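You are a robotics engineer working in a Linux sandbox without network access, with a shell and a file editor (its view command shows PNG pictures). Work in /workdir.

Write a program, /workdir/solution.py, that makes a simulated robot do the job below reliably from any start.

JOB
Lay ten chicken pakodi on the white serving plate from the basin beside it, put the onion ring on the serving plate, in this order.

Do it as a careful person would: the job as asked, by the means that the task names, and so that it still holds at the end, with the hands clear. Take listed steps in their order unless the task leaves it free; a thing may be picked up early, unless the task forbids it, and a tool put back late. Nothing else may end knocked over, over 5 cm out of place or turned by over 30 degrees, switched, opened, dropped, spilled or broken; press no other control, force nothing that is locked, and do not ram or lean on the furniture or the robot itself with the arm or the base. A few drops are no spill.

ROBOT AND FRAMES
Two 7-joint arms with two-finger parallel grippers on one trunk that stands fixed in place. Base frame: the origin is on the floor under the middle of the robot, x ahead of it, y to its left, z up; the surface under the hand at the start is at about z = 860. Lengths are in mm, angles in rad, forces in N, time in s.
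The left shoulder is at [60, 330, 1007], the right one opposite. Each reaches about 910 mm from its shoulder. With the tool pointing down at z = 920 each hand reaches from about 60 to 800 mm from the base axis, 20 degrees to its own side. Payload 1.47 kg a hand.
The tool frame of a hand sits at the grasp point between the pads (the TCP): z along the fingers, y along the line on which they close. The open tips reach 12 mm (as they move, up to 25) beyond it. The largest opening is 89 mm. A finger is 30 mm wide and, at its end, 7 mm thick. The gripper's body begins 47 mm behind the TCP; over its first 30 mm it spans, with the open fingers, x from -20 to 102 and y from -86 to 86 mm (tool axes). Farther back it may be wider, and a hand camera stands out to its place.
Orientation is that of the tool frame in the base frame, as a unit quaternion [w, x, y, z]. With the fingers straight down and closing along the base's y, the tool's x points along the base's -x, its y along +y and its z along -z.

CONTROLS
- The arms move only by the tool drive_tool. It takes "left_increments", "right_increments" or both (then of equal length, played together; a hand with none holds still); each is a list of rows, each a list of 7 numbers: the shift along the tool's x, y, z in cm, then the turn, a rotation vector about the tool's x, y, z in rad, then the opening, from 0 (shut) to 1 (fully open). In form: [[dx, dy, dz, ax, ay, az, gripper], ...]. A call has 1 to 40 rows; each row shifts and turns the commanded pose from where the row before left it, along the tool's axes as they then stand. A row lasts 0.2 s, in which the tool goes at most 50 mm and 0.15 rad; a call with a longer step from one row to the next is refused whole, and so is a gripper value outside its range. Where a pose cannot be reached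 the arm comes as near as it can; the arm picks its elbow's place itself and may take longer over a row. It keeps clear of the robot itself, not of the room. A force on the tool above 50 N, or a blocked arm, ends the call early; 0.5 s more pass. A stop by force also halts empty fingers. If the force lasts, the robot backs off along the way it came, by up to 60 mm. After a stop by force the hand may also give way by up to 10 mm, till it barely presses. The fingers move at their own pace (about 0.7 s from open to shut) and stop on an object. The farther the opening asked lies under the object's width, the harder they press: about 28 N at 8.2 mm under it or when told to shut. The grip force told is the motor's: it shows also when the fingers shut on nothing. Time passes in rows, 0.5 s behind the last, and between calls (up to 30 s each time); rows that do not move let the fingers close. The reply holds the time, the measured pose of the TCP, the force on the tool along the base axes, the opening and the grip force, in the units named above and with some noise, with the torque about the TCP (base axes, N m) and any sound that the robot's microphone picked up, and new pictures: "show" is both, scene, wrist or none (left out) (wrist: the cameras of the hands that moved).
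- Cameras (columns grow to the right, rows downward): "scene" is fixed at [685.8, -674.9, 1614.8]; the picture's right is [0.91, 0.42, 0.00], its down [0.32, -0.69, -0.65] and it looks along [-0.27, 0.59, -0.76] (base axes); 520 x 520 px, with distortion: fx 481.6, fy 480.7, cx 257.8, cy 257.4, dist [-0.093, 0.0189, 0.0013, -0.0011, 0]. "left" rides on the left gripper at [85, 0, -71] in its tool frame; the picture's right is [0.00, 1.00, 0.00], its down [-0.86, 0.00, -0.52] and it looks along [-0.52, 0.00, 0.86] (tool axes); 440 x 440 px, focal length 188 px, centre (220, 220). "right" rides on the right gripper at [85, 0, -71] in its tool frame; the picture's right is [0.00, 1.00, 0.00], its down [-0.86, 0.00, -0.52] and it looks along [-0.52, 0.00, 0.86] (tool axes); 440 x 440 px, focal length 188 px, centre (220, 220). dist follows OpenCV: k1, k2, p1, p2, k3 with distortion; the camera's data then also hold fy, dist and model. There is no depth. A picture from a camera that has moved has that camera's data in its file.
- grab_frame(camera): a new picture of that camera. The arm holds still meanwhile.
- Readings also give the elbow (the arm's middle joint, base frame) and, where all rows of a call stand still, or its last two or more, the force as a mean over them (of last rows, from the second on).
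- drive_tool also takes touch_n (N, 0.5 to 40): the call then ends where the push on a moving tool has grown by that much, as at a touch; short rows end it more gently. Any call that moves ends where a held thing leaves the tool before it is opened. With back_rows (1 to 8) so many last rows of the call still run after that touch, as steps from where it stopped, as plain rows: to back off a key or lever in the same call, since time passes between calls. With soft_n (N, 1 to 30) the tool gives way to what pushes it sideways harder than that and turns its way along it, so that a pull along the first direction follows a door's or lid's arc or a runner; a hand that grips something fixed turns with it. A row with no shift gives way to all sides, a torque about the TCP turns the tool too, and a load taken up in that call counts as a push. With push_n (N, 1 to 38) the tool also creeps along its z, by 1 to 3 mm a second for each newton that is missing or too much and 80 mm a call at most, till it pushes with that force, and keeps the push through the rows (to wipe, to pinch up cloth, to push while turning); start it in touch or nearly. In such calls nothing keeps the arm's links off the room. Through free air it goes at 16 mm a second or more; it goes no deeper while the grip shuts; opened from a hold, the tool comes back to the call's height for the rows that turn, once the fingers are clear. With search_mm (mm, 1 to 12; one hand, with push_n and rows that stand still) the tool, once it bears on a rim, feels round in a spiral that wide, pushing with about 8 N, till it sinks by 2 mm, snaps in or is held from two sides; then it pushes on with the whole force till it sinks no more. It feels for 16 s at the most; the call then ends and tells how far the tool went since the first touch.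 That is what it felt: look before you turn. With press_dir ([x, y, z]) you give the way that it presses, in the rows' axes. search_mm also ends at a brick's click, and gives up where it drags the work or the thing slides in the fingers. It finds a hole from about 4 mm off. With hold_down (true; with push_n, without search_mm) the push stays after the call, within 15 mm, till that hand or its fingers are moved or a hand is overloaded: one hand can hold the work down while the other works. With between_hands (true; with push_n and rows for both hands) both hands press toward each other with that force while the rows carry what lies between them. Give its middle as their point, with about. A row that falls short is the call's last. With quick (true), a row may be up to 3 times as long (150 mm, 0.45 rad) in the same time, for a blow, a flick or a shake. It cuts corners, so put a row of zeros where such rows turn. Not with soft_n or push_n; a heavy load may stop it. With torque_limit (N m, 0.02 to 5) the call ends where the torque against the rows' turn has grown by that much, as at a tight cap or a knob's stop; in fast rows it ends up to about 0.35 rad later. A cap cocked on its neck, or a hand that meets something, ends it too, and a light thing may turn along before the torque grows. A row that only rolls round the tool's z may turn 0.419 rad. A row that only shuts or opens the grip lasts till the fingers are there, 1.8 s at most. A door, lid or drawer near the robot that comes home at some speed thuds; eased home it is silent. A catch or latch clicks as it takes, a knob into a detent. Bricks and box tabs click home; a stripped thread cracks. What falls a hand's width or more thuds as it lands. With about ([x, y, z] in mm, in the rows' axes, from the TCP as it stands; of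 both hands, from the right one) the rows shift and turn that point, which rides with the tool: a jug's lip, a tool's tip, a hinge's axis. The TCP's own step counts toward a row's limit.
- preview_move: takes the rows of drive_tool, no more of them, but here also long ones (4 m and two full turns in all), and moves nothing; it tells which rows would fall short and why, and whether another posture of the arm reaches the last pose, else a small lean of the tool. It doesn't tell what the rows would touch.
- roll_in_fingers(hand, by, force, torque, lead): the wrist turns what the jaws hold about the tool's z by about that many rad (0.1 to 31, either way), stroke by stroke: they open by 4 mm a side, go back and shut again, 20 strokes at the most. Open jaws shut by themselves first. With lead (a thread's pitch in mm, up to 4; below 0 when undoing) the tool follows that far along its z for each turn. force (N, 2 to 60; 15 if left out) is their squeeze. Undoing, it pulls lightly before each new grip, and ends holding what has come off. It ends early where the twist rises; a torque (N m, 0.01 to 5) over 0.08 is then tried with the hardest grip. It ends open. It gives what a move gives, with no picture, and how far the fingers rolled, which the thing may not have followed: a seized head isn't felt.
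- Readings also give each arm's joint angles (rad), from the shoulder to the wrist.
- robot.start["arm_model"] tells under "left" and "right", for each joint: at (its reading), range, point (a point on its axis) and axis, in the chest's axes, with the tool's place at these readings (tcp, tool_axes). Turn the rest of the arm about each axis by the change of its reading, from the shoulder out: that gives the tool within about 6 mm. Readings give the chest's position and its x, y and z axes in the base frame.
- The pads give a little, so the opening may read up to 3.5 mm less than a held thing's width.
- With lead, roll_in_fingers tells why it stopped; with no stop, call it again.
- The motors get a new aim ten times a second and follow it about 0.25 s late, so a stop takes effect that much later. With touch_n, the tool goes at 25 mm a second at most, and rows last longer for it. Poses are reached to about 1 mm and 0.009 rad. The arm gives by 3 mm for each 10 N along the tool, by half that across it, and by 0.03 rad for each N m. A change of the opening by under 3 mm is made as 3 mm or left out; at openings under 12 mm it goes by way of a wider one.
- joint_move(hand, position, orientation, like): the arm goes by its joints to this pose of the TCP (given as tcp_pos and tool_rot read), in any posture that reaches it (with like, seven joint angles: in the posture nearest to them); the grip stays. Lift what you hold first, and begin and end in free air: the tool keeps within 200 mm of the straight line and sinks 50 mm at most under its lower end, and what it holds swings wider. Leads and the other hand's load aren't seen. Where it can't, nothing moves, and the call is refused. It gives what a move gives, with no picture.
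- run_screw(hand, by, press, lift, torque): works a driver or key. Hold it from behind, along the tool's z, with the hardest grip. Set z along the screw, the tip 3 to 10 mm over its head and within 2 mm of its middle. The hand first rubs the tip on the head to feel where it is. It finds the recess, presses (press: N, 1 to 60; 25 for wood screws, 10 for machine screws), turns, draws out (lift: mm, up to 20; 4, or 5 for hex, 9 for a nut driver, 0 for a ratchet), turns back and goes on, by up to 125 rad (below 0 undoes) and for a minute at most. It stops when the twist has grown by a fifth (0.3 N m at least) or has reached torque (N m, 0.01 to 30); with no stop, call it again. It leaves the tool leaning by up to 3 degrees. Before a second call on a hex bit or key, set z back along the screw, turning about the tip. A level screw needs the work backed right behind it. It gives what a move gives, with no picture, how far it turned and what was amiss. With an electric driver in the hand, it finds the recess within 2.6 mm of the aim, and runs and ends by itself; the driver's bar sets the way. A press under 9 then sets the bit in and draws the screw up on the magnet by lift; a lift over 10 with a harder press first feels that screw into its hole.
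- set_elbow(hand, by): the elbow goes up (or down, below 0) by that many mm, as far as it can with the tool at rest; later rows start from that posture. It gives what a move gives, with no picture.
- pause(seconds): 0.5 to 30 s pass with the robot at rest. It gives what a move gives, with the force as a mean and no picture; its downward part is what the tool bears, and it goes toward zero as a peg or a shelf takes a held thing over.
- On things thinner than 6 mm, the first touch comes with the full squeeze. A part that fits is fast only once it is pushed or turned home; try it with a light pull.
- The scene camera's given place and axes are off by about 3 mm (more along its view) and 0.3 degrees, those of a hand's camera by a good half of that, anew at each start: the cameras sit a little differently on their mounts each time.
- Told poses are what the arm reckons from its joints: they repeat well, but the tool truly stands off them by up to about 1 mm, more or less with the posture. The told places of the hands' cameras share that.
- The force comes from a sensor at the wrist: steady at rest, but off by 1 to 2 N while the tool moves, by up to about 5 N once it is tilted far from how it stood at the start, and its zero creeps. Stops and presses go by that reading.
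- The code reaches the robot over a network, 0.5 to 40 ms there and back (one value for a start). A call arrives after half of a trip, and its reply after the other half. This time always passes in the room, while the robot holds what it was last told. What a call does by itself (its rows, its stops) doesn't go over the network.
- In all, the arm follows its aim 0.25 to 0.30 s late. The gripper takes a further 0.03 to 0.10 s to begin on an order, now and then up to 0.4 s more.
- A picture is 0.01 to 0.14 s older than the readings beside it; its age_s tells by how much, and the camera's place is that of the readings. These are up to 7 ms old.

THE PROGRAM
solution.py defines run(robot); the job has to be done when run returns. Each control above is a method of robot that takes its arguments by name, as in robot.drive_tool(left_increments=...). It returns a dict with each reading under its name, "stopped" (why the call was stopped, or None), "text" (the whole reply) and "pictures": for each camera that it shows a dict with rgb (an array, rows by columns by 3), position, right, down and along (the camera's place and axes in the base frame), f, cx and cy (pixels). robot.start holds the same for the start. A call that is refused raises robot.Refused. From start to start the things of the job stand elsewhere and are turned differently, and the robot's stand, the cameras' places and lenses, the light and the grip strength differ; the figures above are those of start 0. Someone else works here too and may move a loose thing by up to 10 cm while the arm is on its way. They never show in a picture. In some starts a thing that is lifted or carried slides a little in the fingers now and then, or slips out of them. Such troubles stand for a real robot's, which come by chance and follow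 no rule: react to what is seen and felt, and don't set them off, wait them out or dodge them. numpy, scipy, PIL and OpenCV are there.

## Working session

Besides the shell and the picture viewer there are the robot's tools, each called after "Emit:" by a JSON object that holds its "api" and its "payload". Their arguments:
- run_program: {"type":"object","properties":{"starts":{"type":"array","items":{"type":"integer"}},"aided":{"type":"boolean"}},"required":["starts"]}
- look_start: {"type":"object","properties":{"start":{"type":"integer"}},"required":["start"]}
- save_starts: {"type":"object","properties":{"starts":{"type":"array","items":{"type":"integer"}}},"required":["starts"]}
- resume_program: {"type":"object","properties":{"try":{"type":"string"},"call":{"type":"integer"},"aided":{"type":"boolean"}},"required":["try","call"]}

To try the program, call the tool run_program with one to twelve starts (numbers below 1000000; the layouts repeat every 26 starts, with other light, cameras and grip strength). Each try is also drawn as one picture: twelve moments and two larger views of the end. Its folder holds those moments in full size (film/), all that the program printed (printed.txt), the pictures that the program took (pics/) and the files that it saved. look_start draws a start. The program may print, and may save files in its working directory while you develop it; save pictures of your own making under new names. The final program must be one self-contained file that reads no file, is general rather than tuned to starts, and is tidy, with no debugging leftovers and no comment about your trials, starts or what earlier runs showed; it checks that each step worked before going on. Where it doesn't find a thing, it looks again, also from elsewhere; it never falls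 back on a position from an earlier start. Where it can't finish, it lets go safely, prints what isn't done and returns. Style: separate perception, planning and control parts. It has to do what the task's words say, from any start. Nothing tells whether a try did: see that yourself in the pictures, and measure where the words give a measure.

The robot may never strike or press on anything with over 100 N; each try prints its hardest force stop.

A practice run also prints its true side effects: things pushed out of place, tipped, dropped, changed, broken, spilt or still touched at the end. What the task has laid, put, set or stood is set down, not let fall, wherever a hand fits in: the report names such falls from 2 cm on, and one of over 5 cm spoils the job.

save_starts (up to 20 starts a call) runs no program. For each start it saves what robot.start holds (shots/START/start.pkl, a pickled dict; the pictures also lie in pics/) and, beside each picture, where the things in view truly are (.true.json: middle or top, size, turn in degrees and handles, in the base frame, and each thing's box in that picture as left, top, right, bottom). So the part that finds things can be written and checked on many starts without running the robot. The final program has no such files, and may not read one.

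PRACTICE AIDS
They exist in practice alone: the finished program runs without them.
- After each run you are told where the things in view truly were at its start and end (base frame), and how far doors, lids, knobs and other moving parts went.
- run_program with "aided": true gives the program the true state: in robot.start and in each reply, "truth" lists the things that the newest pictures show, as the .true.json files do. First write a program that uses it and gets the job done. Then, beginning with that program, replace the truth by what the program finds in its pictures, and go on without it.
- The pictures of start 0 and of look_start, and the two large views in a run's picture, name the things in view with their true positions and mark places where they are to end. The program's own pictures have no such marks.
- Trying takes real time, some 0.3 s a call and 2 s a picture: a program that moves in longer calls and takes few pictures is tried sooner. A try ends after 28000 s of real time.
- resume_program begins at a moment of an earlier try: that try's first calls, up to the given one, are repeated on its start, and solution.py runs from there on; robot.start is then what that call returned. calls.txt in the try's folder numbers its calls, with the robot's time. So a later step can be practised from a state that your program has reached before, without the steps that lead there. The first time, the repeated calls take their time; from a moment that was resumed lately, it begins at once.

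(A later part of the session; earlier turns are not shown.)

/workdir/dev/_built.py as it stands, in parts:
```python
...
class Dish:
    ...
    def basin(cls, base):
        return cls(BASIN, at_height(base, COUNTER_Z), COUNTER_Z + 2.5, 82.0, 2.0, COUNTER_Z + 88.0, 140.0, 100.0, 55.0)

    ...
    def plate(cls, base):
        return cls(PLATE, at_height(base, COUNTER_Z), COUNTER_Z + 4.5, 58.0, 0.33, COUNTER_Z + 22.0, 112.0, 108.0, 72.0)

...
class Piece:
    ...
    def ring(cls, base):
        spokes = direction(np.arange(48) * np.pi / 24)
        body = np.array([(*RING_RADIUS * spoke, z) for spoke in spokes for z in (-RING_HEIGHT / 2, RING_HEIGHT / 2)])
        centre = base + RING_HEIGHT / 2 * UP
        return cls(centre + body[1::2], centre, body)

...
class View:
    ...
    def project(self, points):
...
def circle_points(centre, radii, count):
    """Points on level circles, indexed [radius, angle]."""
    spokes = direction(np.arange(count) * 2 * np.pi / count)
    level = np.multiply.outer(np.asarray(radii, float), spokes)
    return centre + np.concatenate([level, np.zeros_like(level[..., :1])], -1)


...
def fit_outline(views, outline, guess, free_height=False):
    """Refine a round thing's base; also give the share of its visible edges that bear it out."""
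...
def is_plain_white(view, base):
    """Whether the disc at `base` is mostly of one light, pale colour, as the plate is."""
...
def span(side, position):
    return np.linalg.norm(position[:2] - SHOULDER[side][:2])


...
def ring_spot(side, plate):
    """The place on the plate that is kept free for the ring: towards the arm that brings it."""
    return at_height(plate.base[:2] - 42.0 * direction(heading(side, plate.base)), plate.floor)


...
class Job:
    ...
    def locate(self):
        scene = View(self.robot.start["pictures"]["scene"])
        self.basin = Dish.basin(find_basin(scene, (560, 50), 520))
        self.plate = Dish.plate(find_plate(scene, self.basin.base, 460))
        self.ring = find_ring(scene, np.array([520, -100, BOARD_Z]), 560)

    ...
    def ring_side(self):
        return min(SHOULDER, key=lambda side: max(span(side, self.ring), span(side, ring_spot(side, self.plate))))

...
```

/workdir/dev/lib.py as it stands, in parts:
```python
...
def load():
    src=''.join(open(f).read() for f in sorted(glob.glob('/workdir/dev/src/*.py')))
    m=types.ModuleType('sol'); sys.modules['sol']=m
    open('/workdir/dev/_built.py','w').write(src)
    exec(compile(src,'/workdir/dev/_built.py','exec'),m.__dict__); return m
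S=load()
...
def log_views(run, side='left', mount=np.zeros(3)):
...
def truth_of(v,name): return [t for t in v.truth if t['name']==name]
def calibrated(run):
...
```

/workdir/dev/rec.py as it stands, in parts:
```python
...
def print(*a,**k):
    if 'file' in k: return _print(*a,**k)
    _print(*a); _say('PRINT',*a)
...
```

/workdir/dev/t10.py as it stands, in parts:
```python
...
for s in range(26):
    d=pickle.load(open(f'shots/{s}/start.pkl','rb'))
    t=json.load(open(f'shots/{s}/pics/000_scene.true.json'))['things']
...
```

View /workdir/runs/012_start19/film.png

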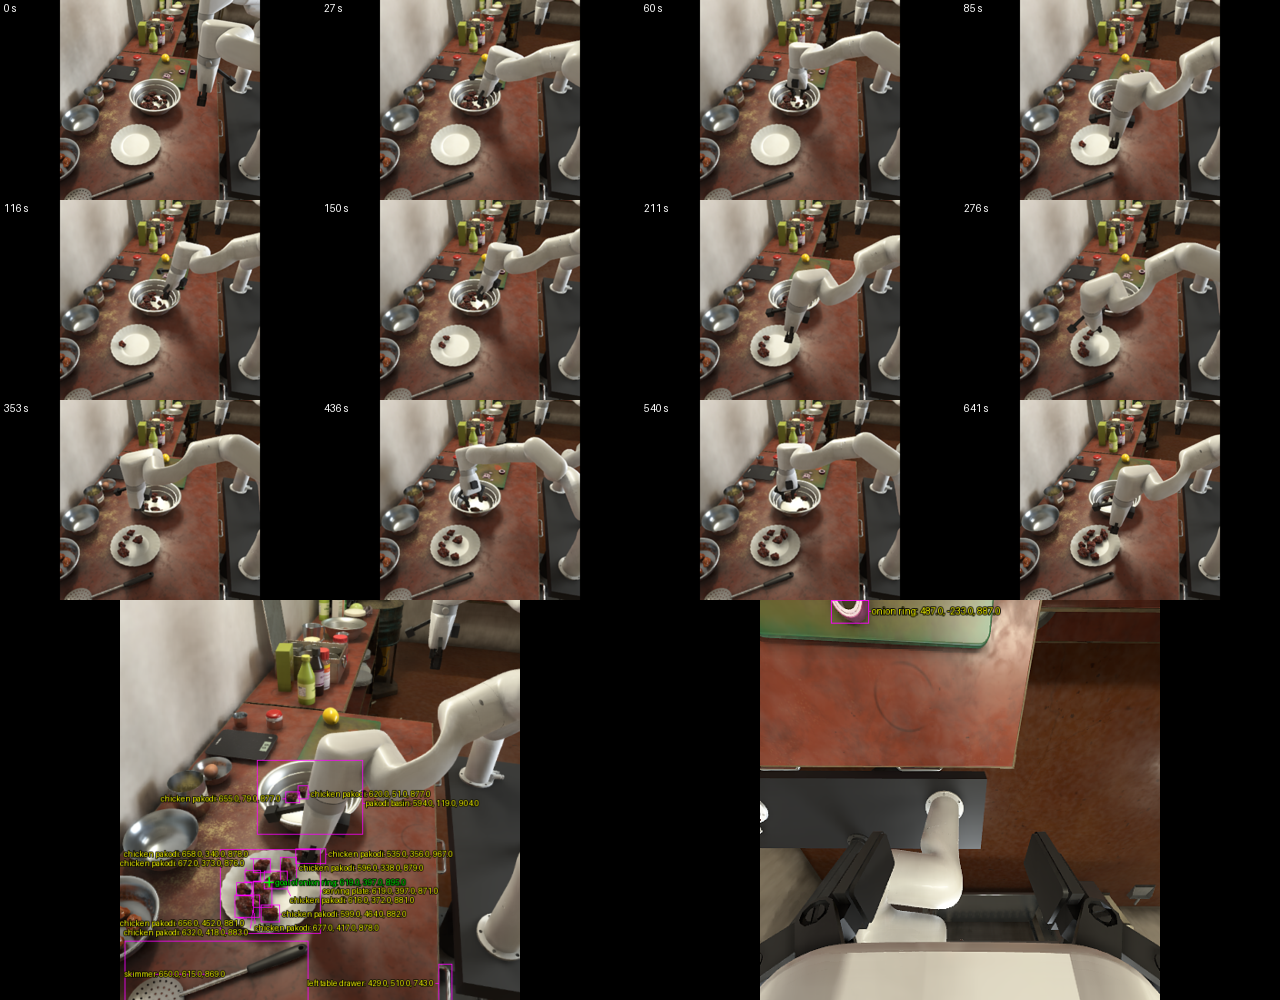

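```bash
cd /workdir && head -30 runs/012_start19/calls.txt && python - <<'E'
import sys; sys.path.insert(0,'dev')
from lib import *
V,log,b,m,s=calibrated('012_start19')
print(m)
import collections
T=collections.Counter(); last=0
for i,(n,k,r) in enumerate(log):
    c=r.get('clock',last)
    kind=n
    if n=='drive_tool':
        rows=k.get('left_increments') or k.get('right_increments')
        kind+=' touch%s'%k.get('touch_n')
        if len(rows)==1 and np.abs(rows[0][:6]).max()<1e-3: kind+=' grip'
        if i and log[i-1][0]=='grab_frame': kind+=' afterpic'
    T[kind]+=c-last; T['#'+kind]+=1; last=c
for k in sorted(T): print(k,round(T[k]))
ims=[]
for v in V:
    if v.call in (298,353,355,388,390,392):
        base=np.array([619,398.4,860.])
        f,sup=S.fit_outline([v],S.PLATE,base)
        print(v.call,f.round(1),round(sup,2),S.is_plain_white(v,base))
        im=v.rgb.astype(np.uint8).copy()
        im[v.clear<.5]//=2
        for p in v.project(S.circle_points(base+21*S.UP,[111.3],48))[0]: cv2.circle(im,tuple(int(x) for x in p),1,(0,255,0),-1)
        ims.append(im)
cv2.imwrite('dev/a.png',np.vstack([np.hstack(ims[:3]),np.hstack(ims[3:6])])[...,::-1])
E
```

```text
1 6.5 s drive_tool
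2 9.5 s drive_tool
3 9.5 s grab_frame
4 15.0 s drive_tool
5 15.1 s grab_frame
6 18.3 s drive_tool
7 18.4 s grab_frame
8 20.7 s drive_tool
9 20.7 s grab_frame
10 21.6 s drive_tool
11 21.7 s grab_frame
12 22.7 s drive_tool
13 22.7 s grab_frame
14 25.4 s drive_tool
15 25.4 s grab_frame
16 27.1 s drive_tool
17 27.1 s grab_frame
18 29.0 s drive_tool
19 29.0 s grab_frame
20 30.2 s drive_tool
21 30.2 s grab_frame
22 38.2 s drive_tool
23 38.2 s grab_frame
24 40.1 s drive_tool
25 43.2 s drive_tool
26 45.6 s drive_tool
27 46.4 s drive_tool
28 48.0 s drive_tool
29 50.4 s drive_tool
30 50.4 s grab_frame
[-2.39063849  0.38110586 -0.74621283]
#drive_tool touch1.5 7
#drive_tool touch1.5 afterpic 7
#drive_tool touch3.0 afterpic 19
#drive_tool touch3.5 19
#drive_tool touch6.0 9
#drive_tool touchNone 64
#drive_tool touchNone afterpic 125
#drive_tool touchNone grip 16
#grab_frame 152
#start 1
drive_tool touch1.5 29
drive_tool touch1.5 afterpic 17
drive_tool touch3.0 afterpic 34
drive_tool touch3.5 62
drive_tool touch6.0 25
drive_tool touchNone 150
drive_tool touchNone afterpic 306
drive_tool touchNone grip 18
grab_frame 0
start 0
298 [619.6 397.7 860. ] 1.0 False
353 [619.1 398.3 860. ] 1.0 False
355 [618.7 398.7 860. ] 1.0 False
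388 [618.8 397.9 860. ] 0.96 False
390 [619.2 398.4 860. ] 0.97 False
392 [618.8 399.1 860. ] 0.99 False
```

View /workdir/dev/a.png

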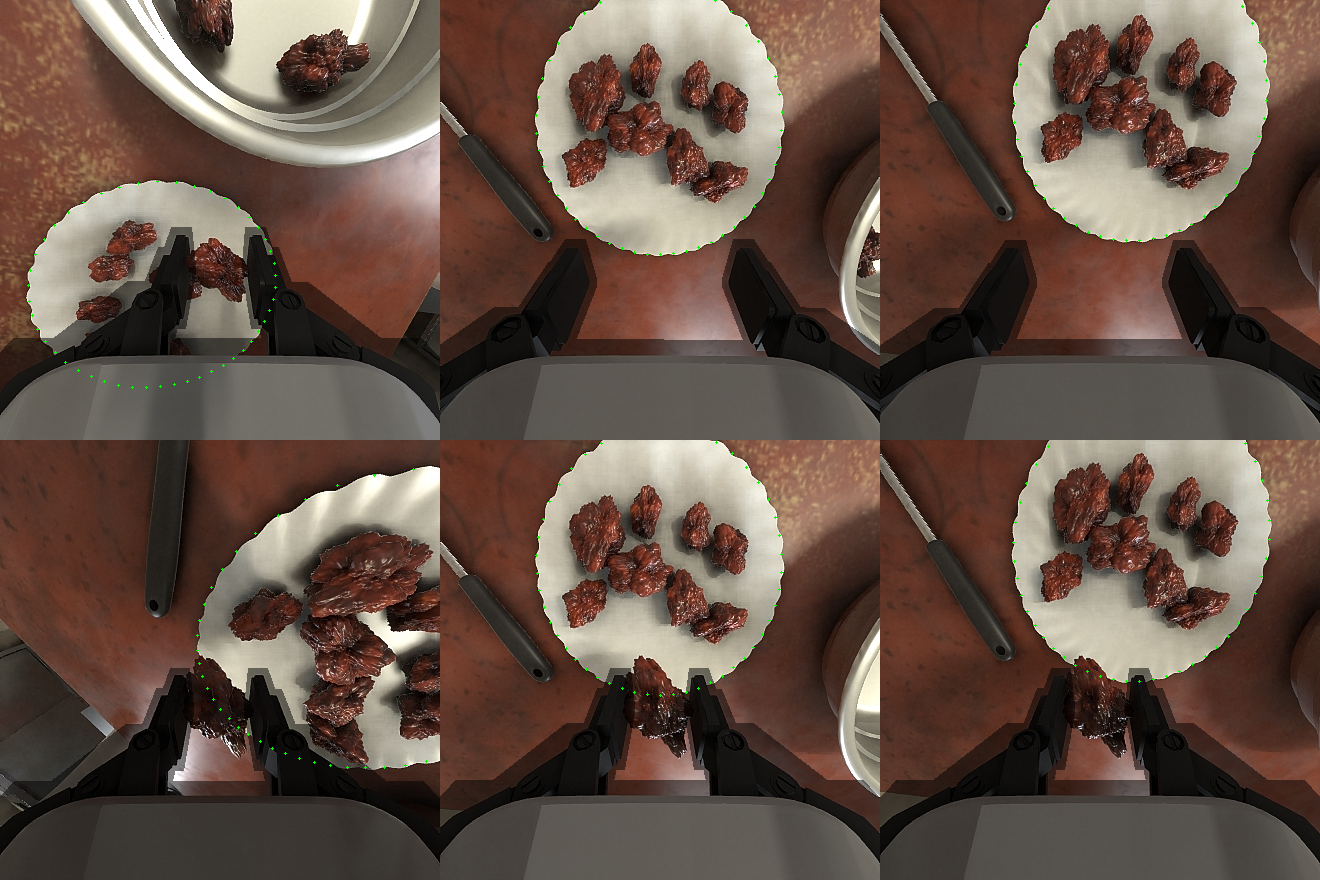

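```bash
cd /workdir && cat dev/collect.py && python - <<'E'
import sys; sys.path.insert(0,'dev')
from lib import *
import json
for s in range(26):
    st=pickle.load(open(f'shots/{s}/start.pkl','rb'))
    class R: start=st
    j=S.Job(R()); j.locate()
    sp={side:(round(S.span(side,j.ring)),round(S.span(side,S.ring_spot(side,j.plate)))) for side in S.SHOULDER}
    print(s,j.basin.base[:2].round(),j.plate.base[:2].round(),j.ring[:2].round(),'gap %.0f'%(np.linalg.norm(j.basin.base-j.plate.base)-252),sp,j.ring_side(),'basinL',round(S.span('left',j.basin.base)),'basinR',round(S.span('right',j.basin.base)))
E
```

```text
def run(robot):
    L=Arm(robot,'left'); R=Arm(robot,'right'); out={}
    scene=View(robot.start['pictures']['scene'])
    b=find_basin(scene,(560,50),520); p=find_plate(scene,b,460)
    print(R.move(replace(R.pose,position=np.array([290,-380,1150.]))))
    out['cal']=[]
    for tw in (-1.4,1.4,0):
        print(L.move(viewing_pose('left',at_height(b,1090),tw))); v=L.look(); out['cal'].append(v)
        b=find_basin(v,b,130); print(b,fit_outline([v],BASIN,b,True))
    L.mount_error=mount_error_from(out['cal'],b); print('mount',L.mount_error)
    out['basin']=[]
    h=heading('left',b)
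    for a,r in ((0,0),(0,40),(2.1,40),(-2.1,40)):
        print(L.move(viewing_pose('left',at_height(b[:2]+r*direction(h+a),1066)))); v=L.look(); out['basin'].append(v)
        print(fit_outline([v],BASIN,b,True))
    L.move(viewing_pose('left',at_height(p,1085))); v=L.look(); out['plate']=v; print(find_plate(v,p,130))
    import pickle
    pickle.dump({k:[x.__dict__|{'pose':x.pose.__dict__} for x in (v if isinstance(v,list) else [v])] for k,v in out.items()},open('views.pkl','wb'))
0 [619. -86.] [612. 203.] [ 546. -422.] gap 38 {'left': (896, 525), 'right': (495, 726)} right basinL 697 basinR 610
1 [647. -90.] [676. 192.] [ 518. -419.] gap 32 {'left': (878, 590), 'right': (466, 766)} right basinL 722 basinR 634
2 [641.  21.] [625. 302.] [ 448. -320.] gap 29 {'left': (757, 523), 'right': (388, 805)} left basinL 658 basinR 679
3 [653.  32.] [621. 305.] [ 519. -360.] gap 22 {'left': (829, 520), 'right': (460, 805)} right basinL 664 basinR 695
4 [554. -90.] [621. 191.] [ 416. -456.] gap 37 {'left': (863, 536), 'right': (378, 724)} right basinL 648 basinR 549
5 [625. 116.] [626. 395.] [ 483. -253.] gap 27 {'left': (720, 528), 'right': (430, 878)} left basinL 604 basinR 720
6 [624. 118.] [672. 403.] [ 601. -244.] gap 37 {'left': (789, 574), 'right': (547, 913)} left basinL 603 basinR 720
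7 [581. -23.] [592. 257.] [ 427. -381.] gap 29 {'left': (800, 495), 'right': (371, 751)} right basinL 629 basinR 604
8 [639.  28.] [629. 307.] [ 512. -316.] gap 26 {'left': (788, 528), 'right': (452, 812)} left basinL 653 basinR 681
9 [551.  78.] [624. 355.] [ 550. -291.] gap 34 {'left': (791, 523), 'right': (491, 845)} left basinL 552 basinR 639
10 [667. -87.] [688. 199.] [ 504. -428.] gap 35 {'left': (878, 600), 'right': (455, 779)} right basinL 737 basinR 654
11 [652. -22.] [617. 245.] [ 499. -352.] gap 17 {'left': (811, 522), 'right': (439, 759)} right basinL 689 basinR 668
12 [654. 123.] [642. 416.] [ 529. -249.] gap 42 {'left': (745, 547), 'right': (476, 904)} left basinL 630 basinR 747
13 [650.  79.] [619. 353.] [ 522. -318.] gap 24 {'left': (796, 518), 'right': (462, 841)} left basinL 641 basinR 717
14 [646.  77.] [618. 348.] [ 451. -277.] gap 20 {'left': (722, 516), 'right': (395, 836)} left basinL 638 basinR 714
15 [652. -23.] [622. 246.] [ 483. -346.] gap 19 {'left': (798, 526), 'right': (423, 763)} right basinL 689 basinR 667
16 [618.  12.] [618. 301.] [ 513. -328.] gap 36 {'left': (798, 516), 'right': (453, 800)} left basinL 642 basinR 654
17 [605.  24.] [662. 308.] [ 522. -316.] gap 37 {'left': (794, 560), 'right': (462, 835)} left basinL 625 basinR 650
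18 [569.  21.] [617. 291.] [ 478. -346.] gap 22 {'left': (795, 516), 'right': (419, 792)} right basinL 595 basinR 618
19 [592. 114.] [614. 397.] [ 483. -226.] gap 32 {'left': (699, 516), 'right': (436, 872)} left basinL 574 basinR 693
20 [683. 112.] [685. 408.] [ 537. -241.] gap 44 {'left': (744, 588), 'right': (485, 925)} left basinL 660 basinR 764
21 [639. 127.] [619. 407.] [ 498. -222.] gap 29 {'left': (704, 523), 'right': (451, 884)} left basinL 614 basinR 737
22 [651.  19.] [637. 340.] [ 461. -329.] gap 69 {'left': (771, 535), 'right': (401, 842)} left basinL 667 basinR 686
23 [610.  19.] [618. 303.] [ 508. -307.] gap 32 {'left': (779, 517), 'right': (448, 802)} left basinL 632 basinR 652
24 [680.  98.] [669. 397.] [ 556. -262.] gap 47 {'left': (772, 571), 'right': (500, 906)} left basinL 662 basinR 753
25 [655.  70.] [639. 356.] [ 488. -297.] gap 34 {'left': (759, 538), 'right': (429, 856)} left basinL 649 basinR 717
```

```bash
cd /workdir && python - <<'E'
import sys; sys.path.insert(0,'dev')
from lib import *
import glob
ims=[]
for run in ['008_start1','009_start2','009_start19','009_start22','009_start24','009_start12','006_start10','006_start21']:
  for side in ('left','right'):
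    try: V,log=log_views(run,side)
    except Exception as e: print(run,e); continue
    best=None
    for v in V:
        t=truth_of(v,'onion ring') if v.truth else []
        if t:
            p=np.array(t[0]['middle']); d=np.linalg.norm(p-v.position); px=v.project(p)
            if 40<px[0]<400 and 40<px[1]<330 and (best is None or d<best[0]): best=(d,v,px)
    if best:
        d,v,px=best; print(run,side,round(d),px)
        x,y=px.astype(int); ims.append(cv2.resize(v.rgb[y-40:y+40,x-40:x+40].astype(np.uint8),None,fx=4,fy=4,interpolation=cv2.INTER_CUBIC))
while len(ims)%4: ims.append(ims[0]*0)
cv2.imwrite('dev/a.png',np.vstack([np.hstack(ims[i:i+4]) for i in range(0,len(ims),4)])[...,::-1])
E
```

```text
Traceback (most recent call last):
  File "<stdin>", line 13, in <module>
KeyError: 'middle'
```

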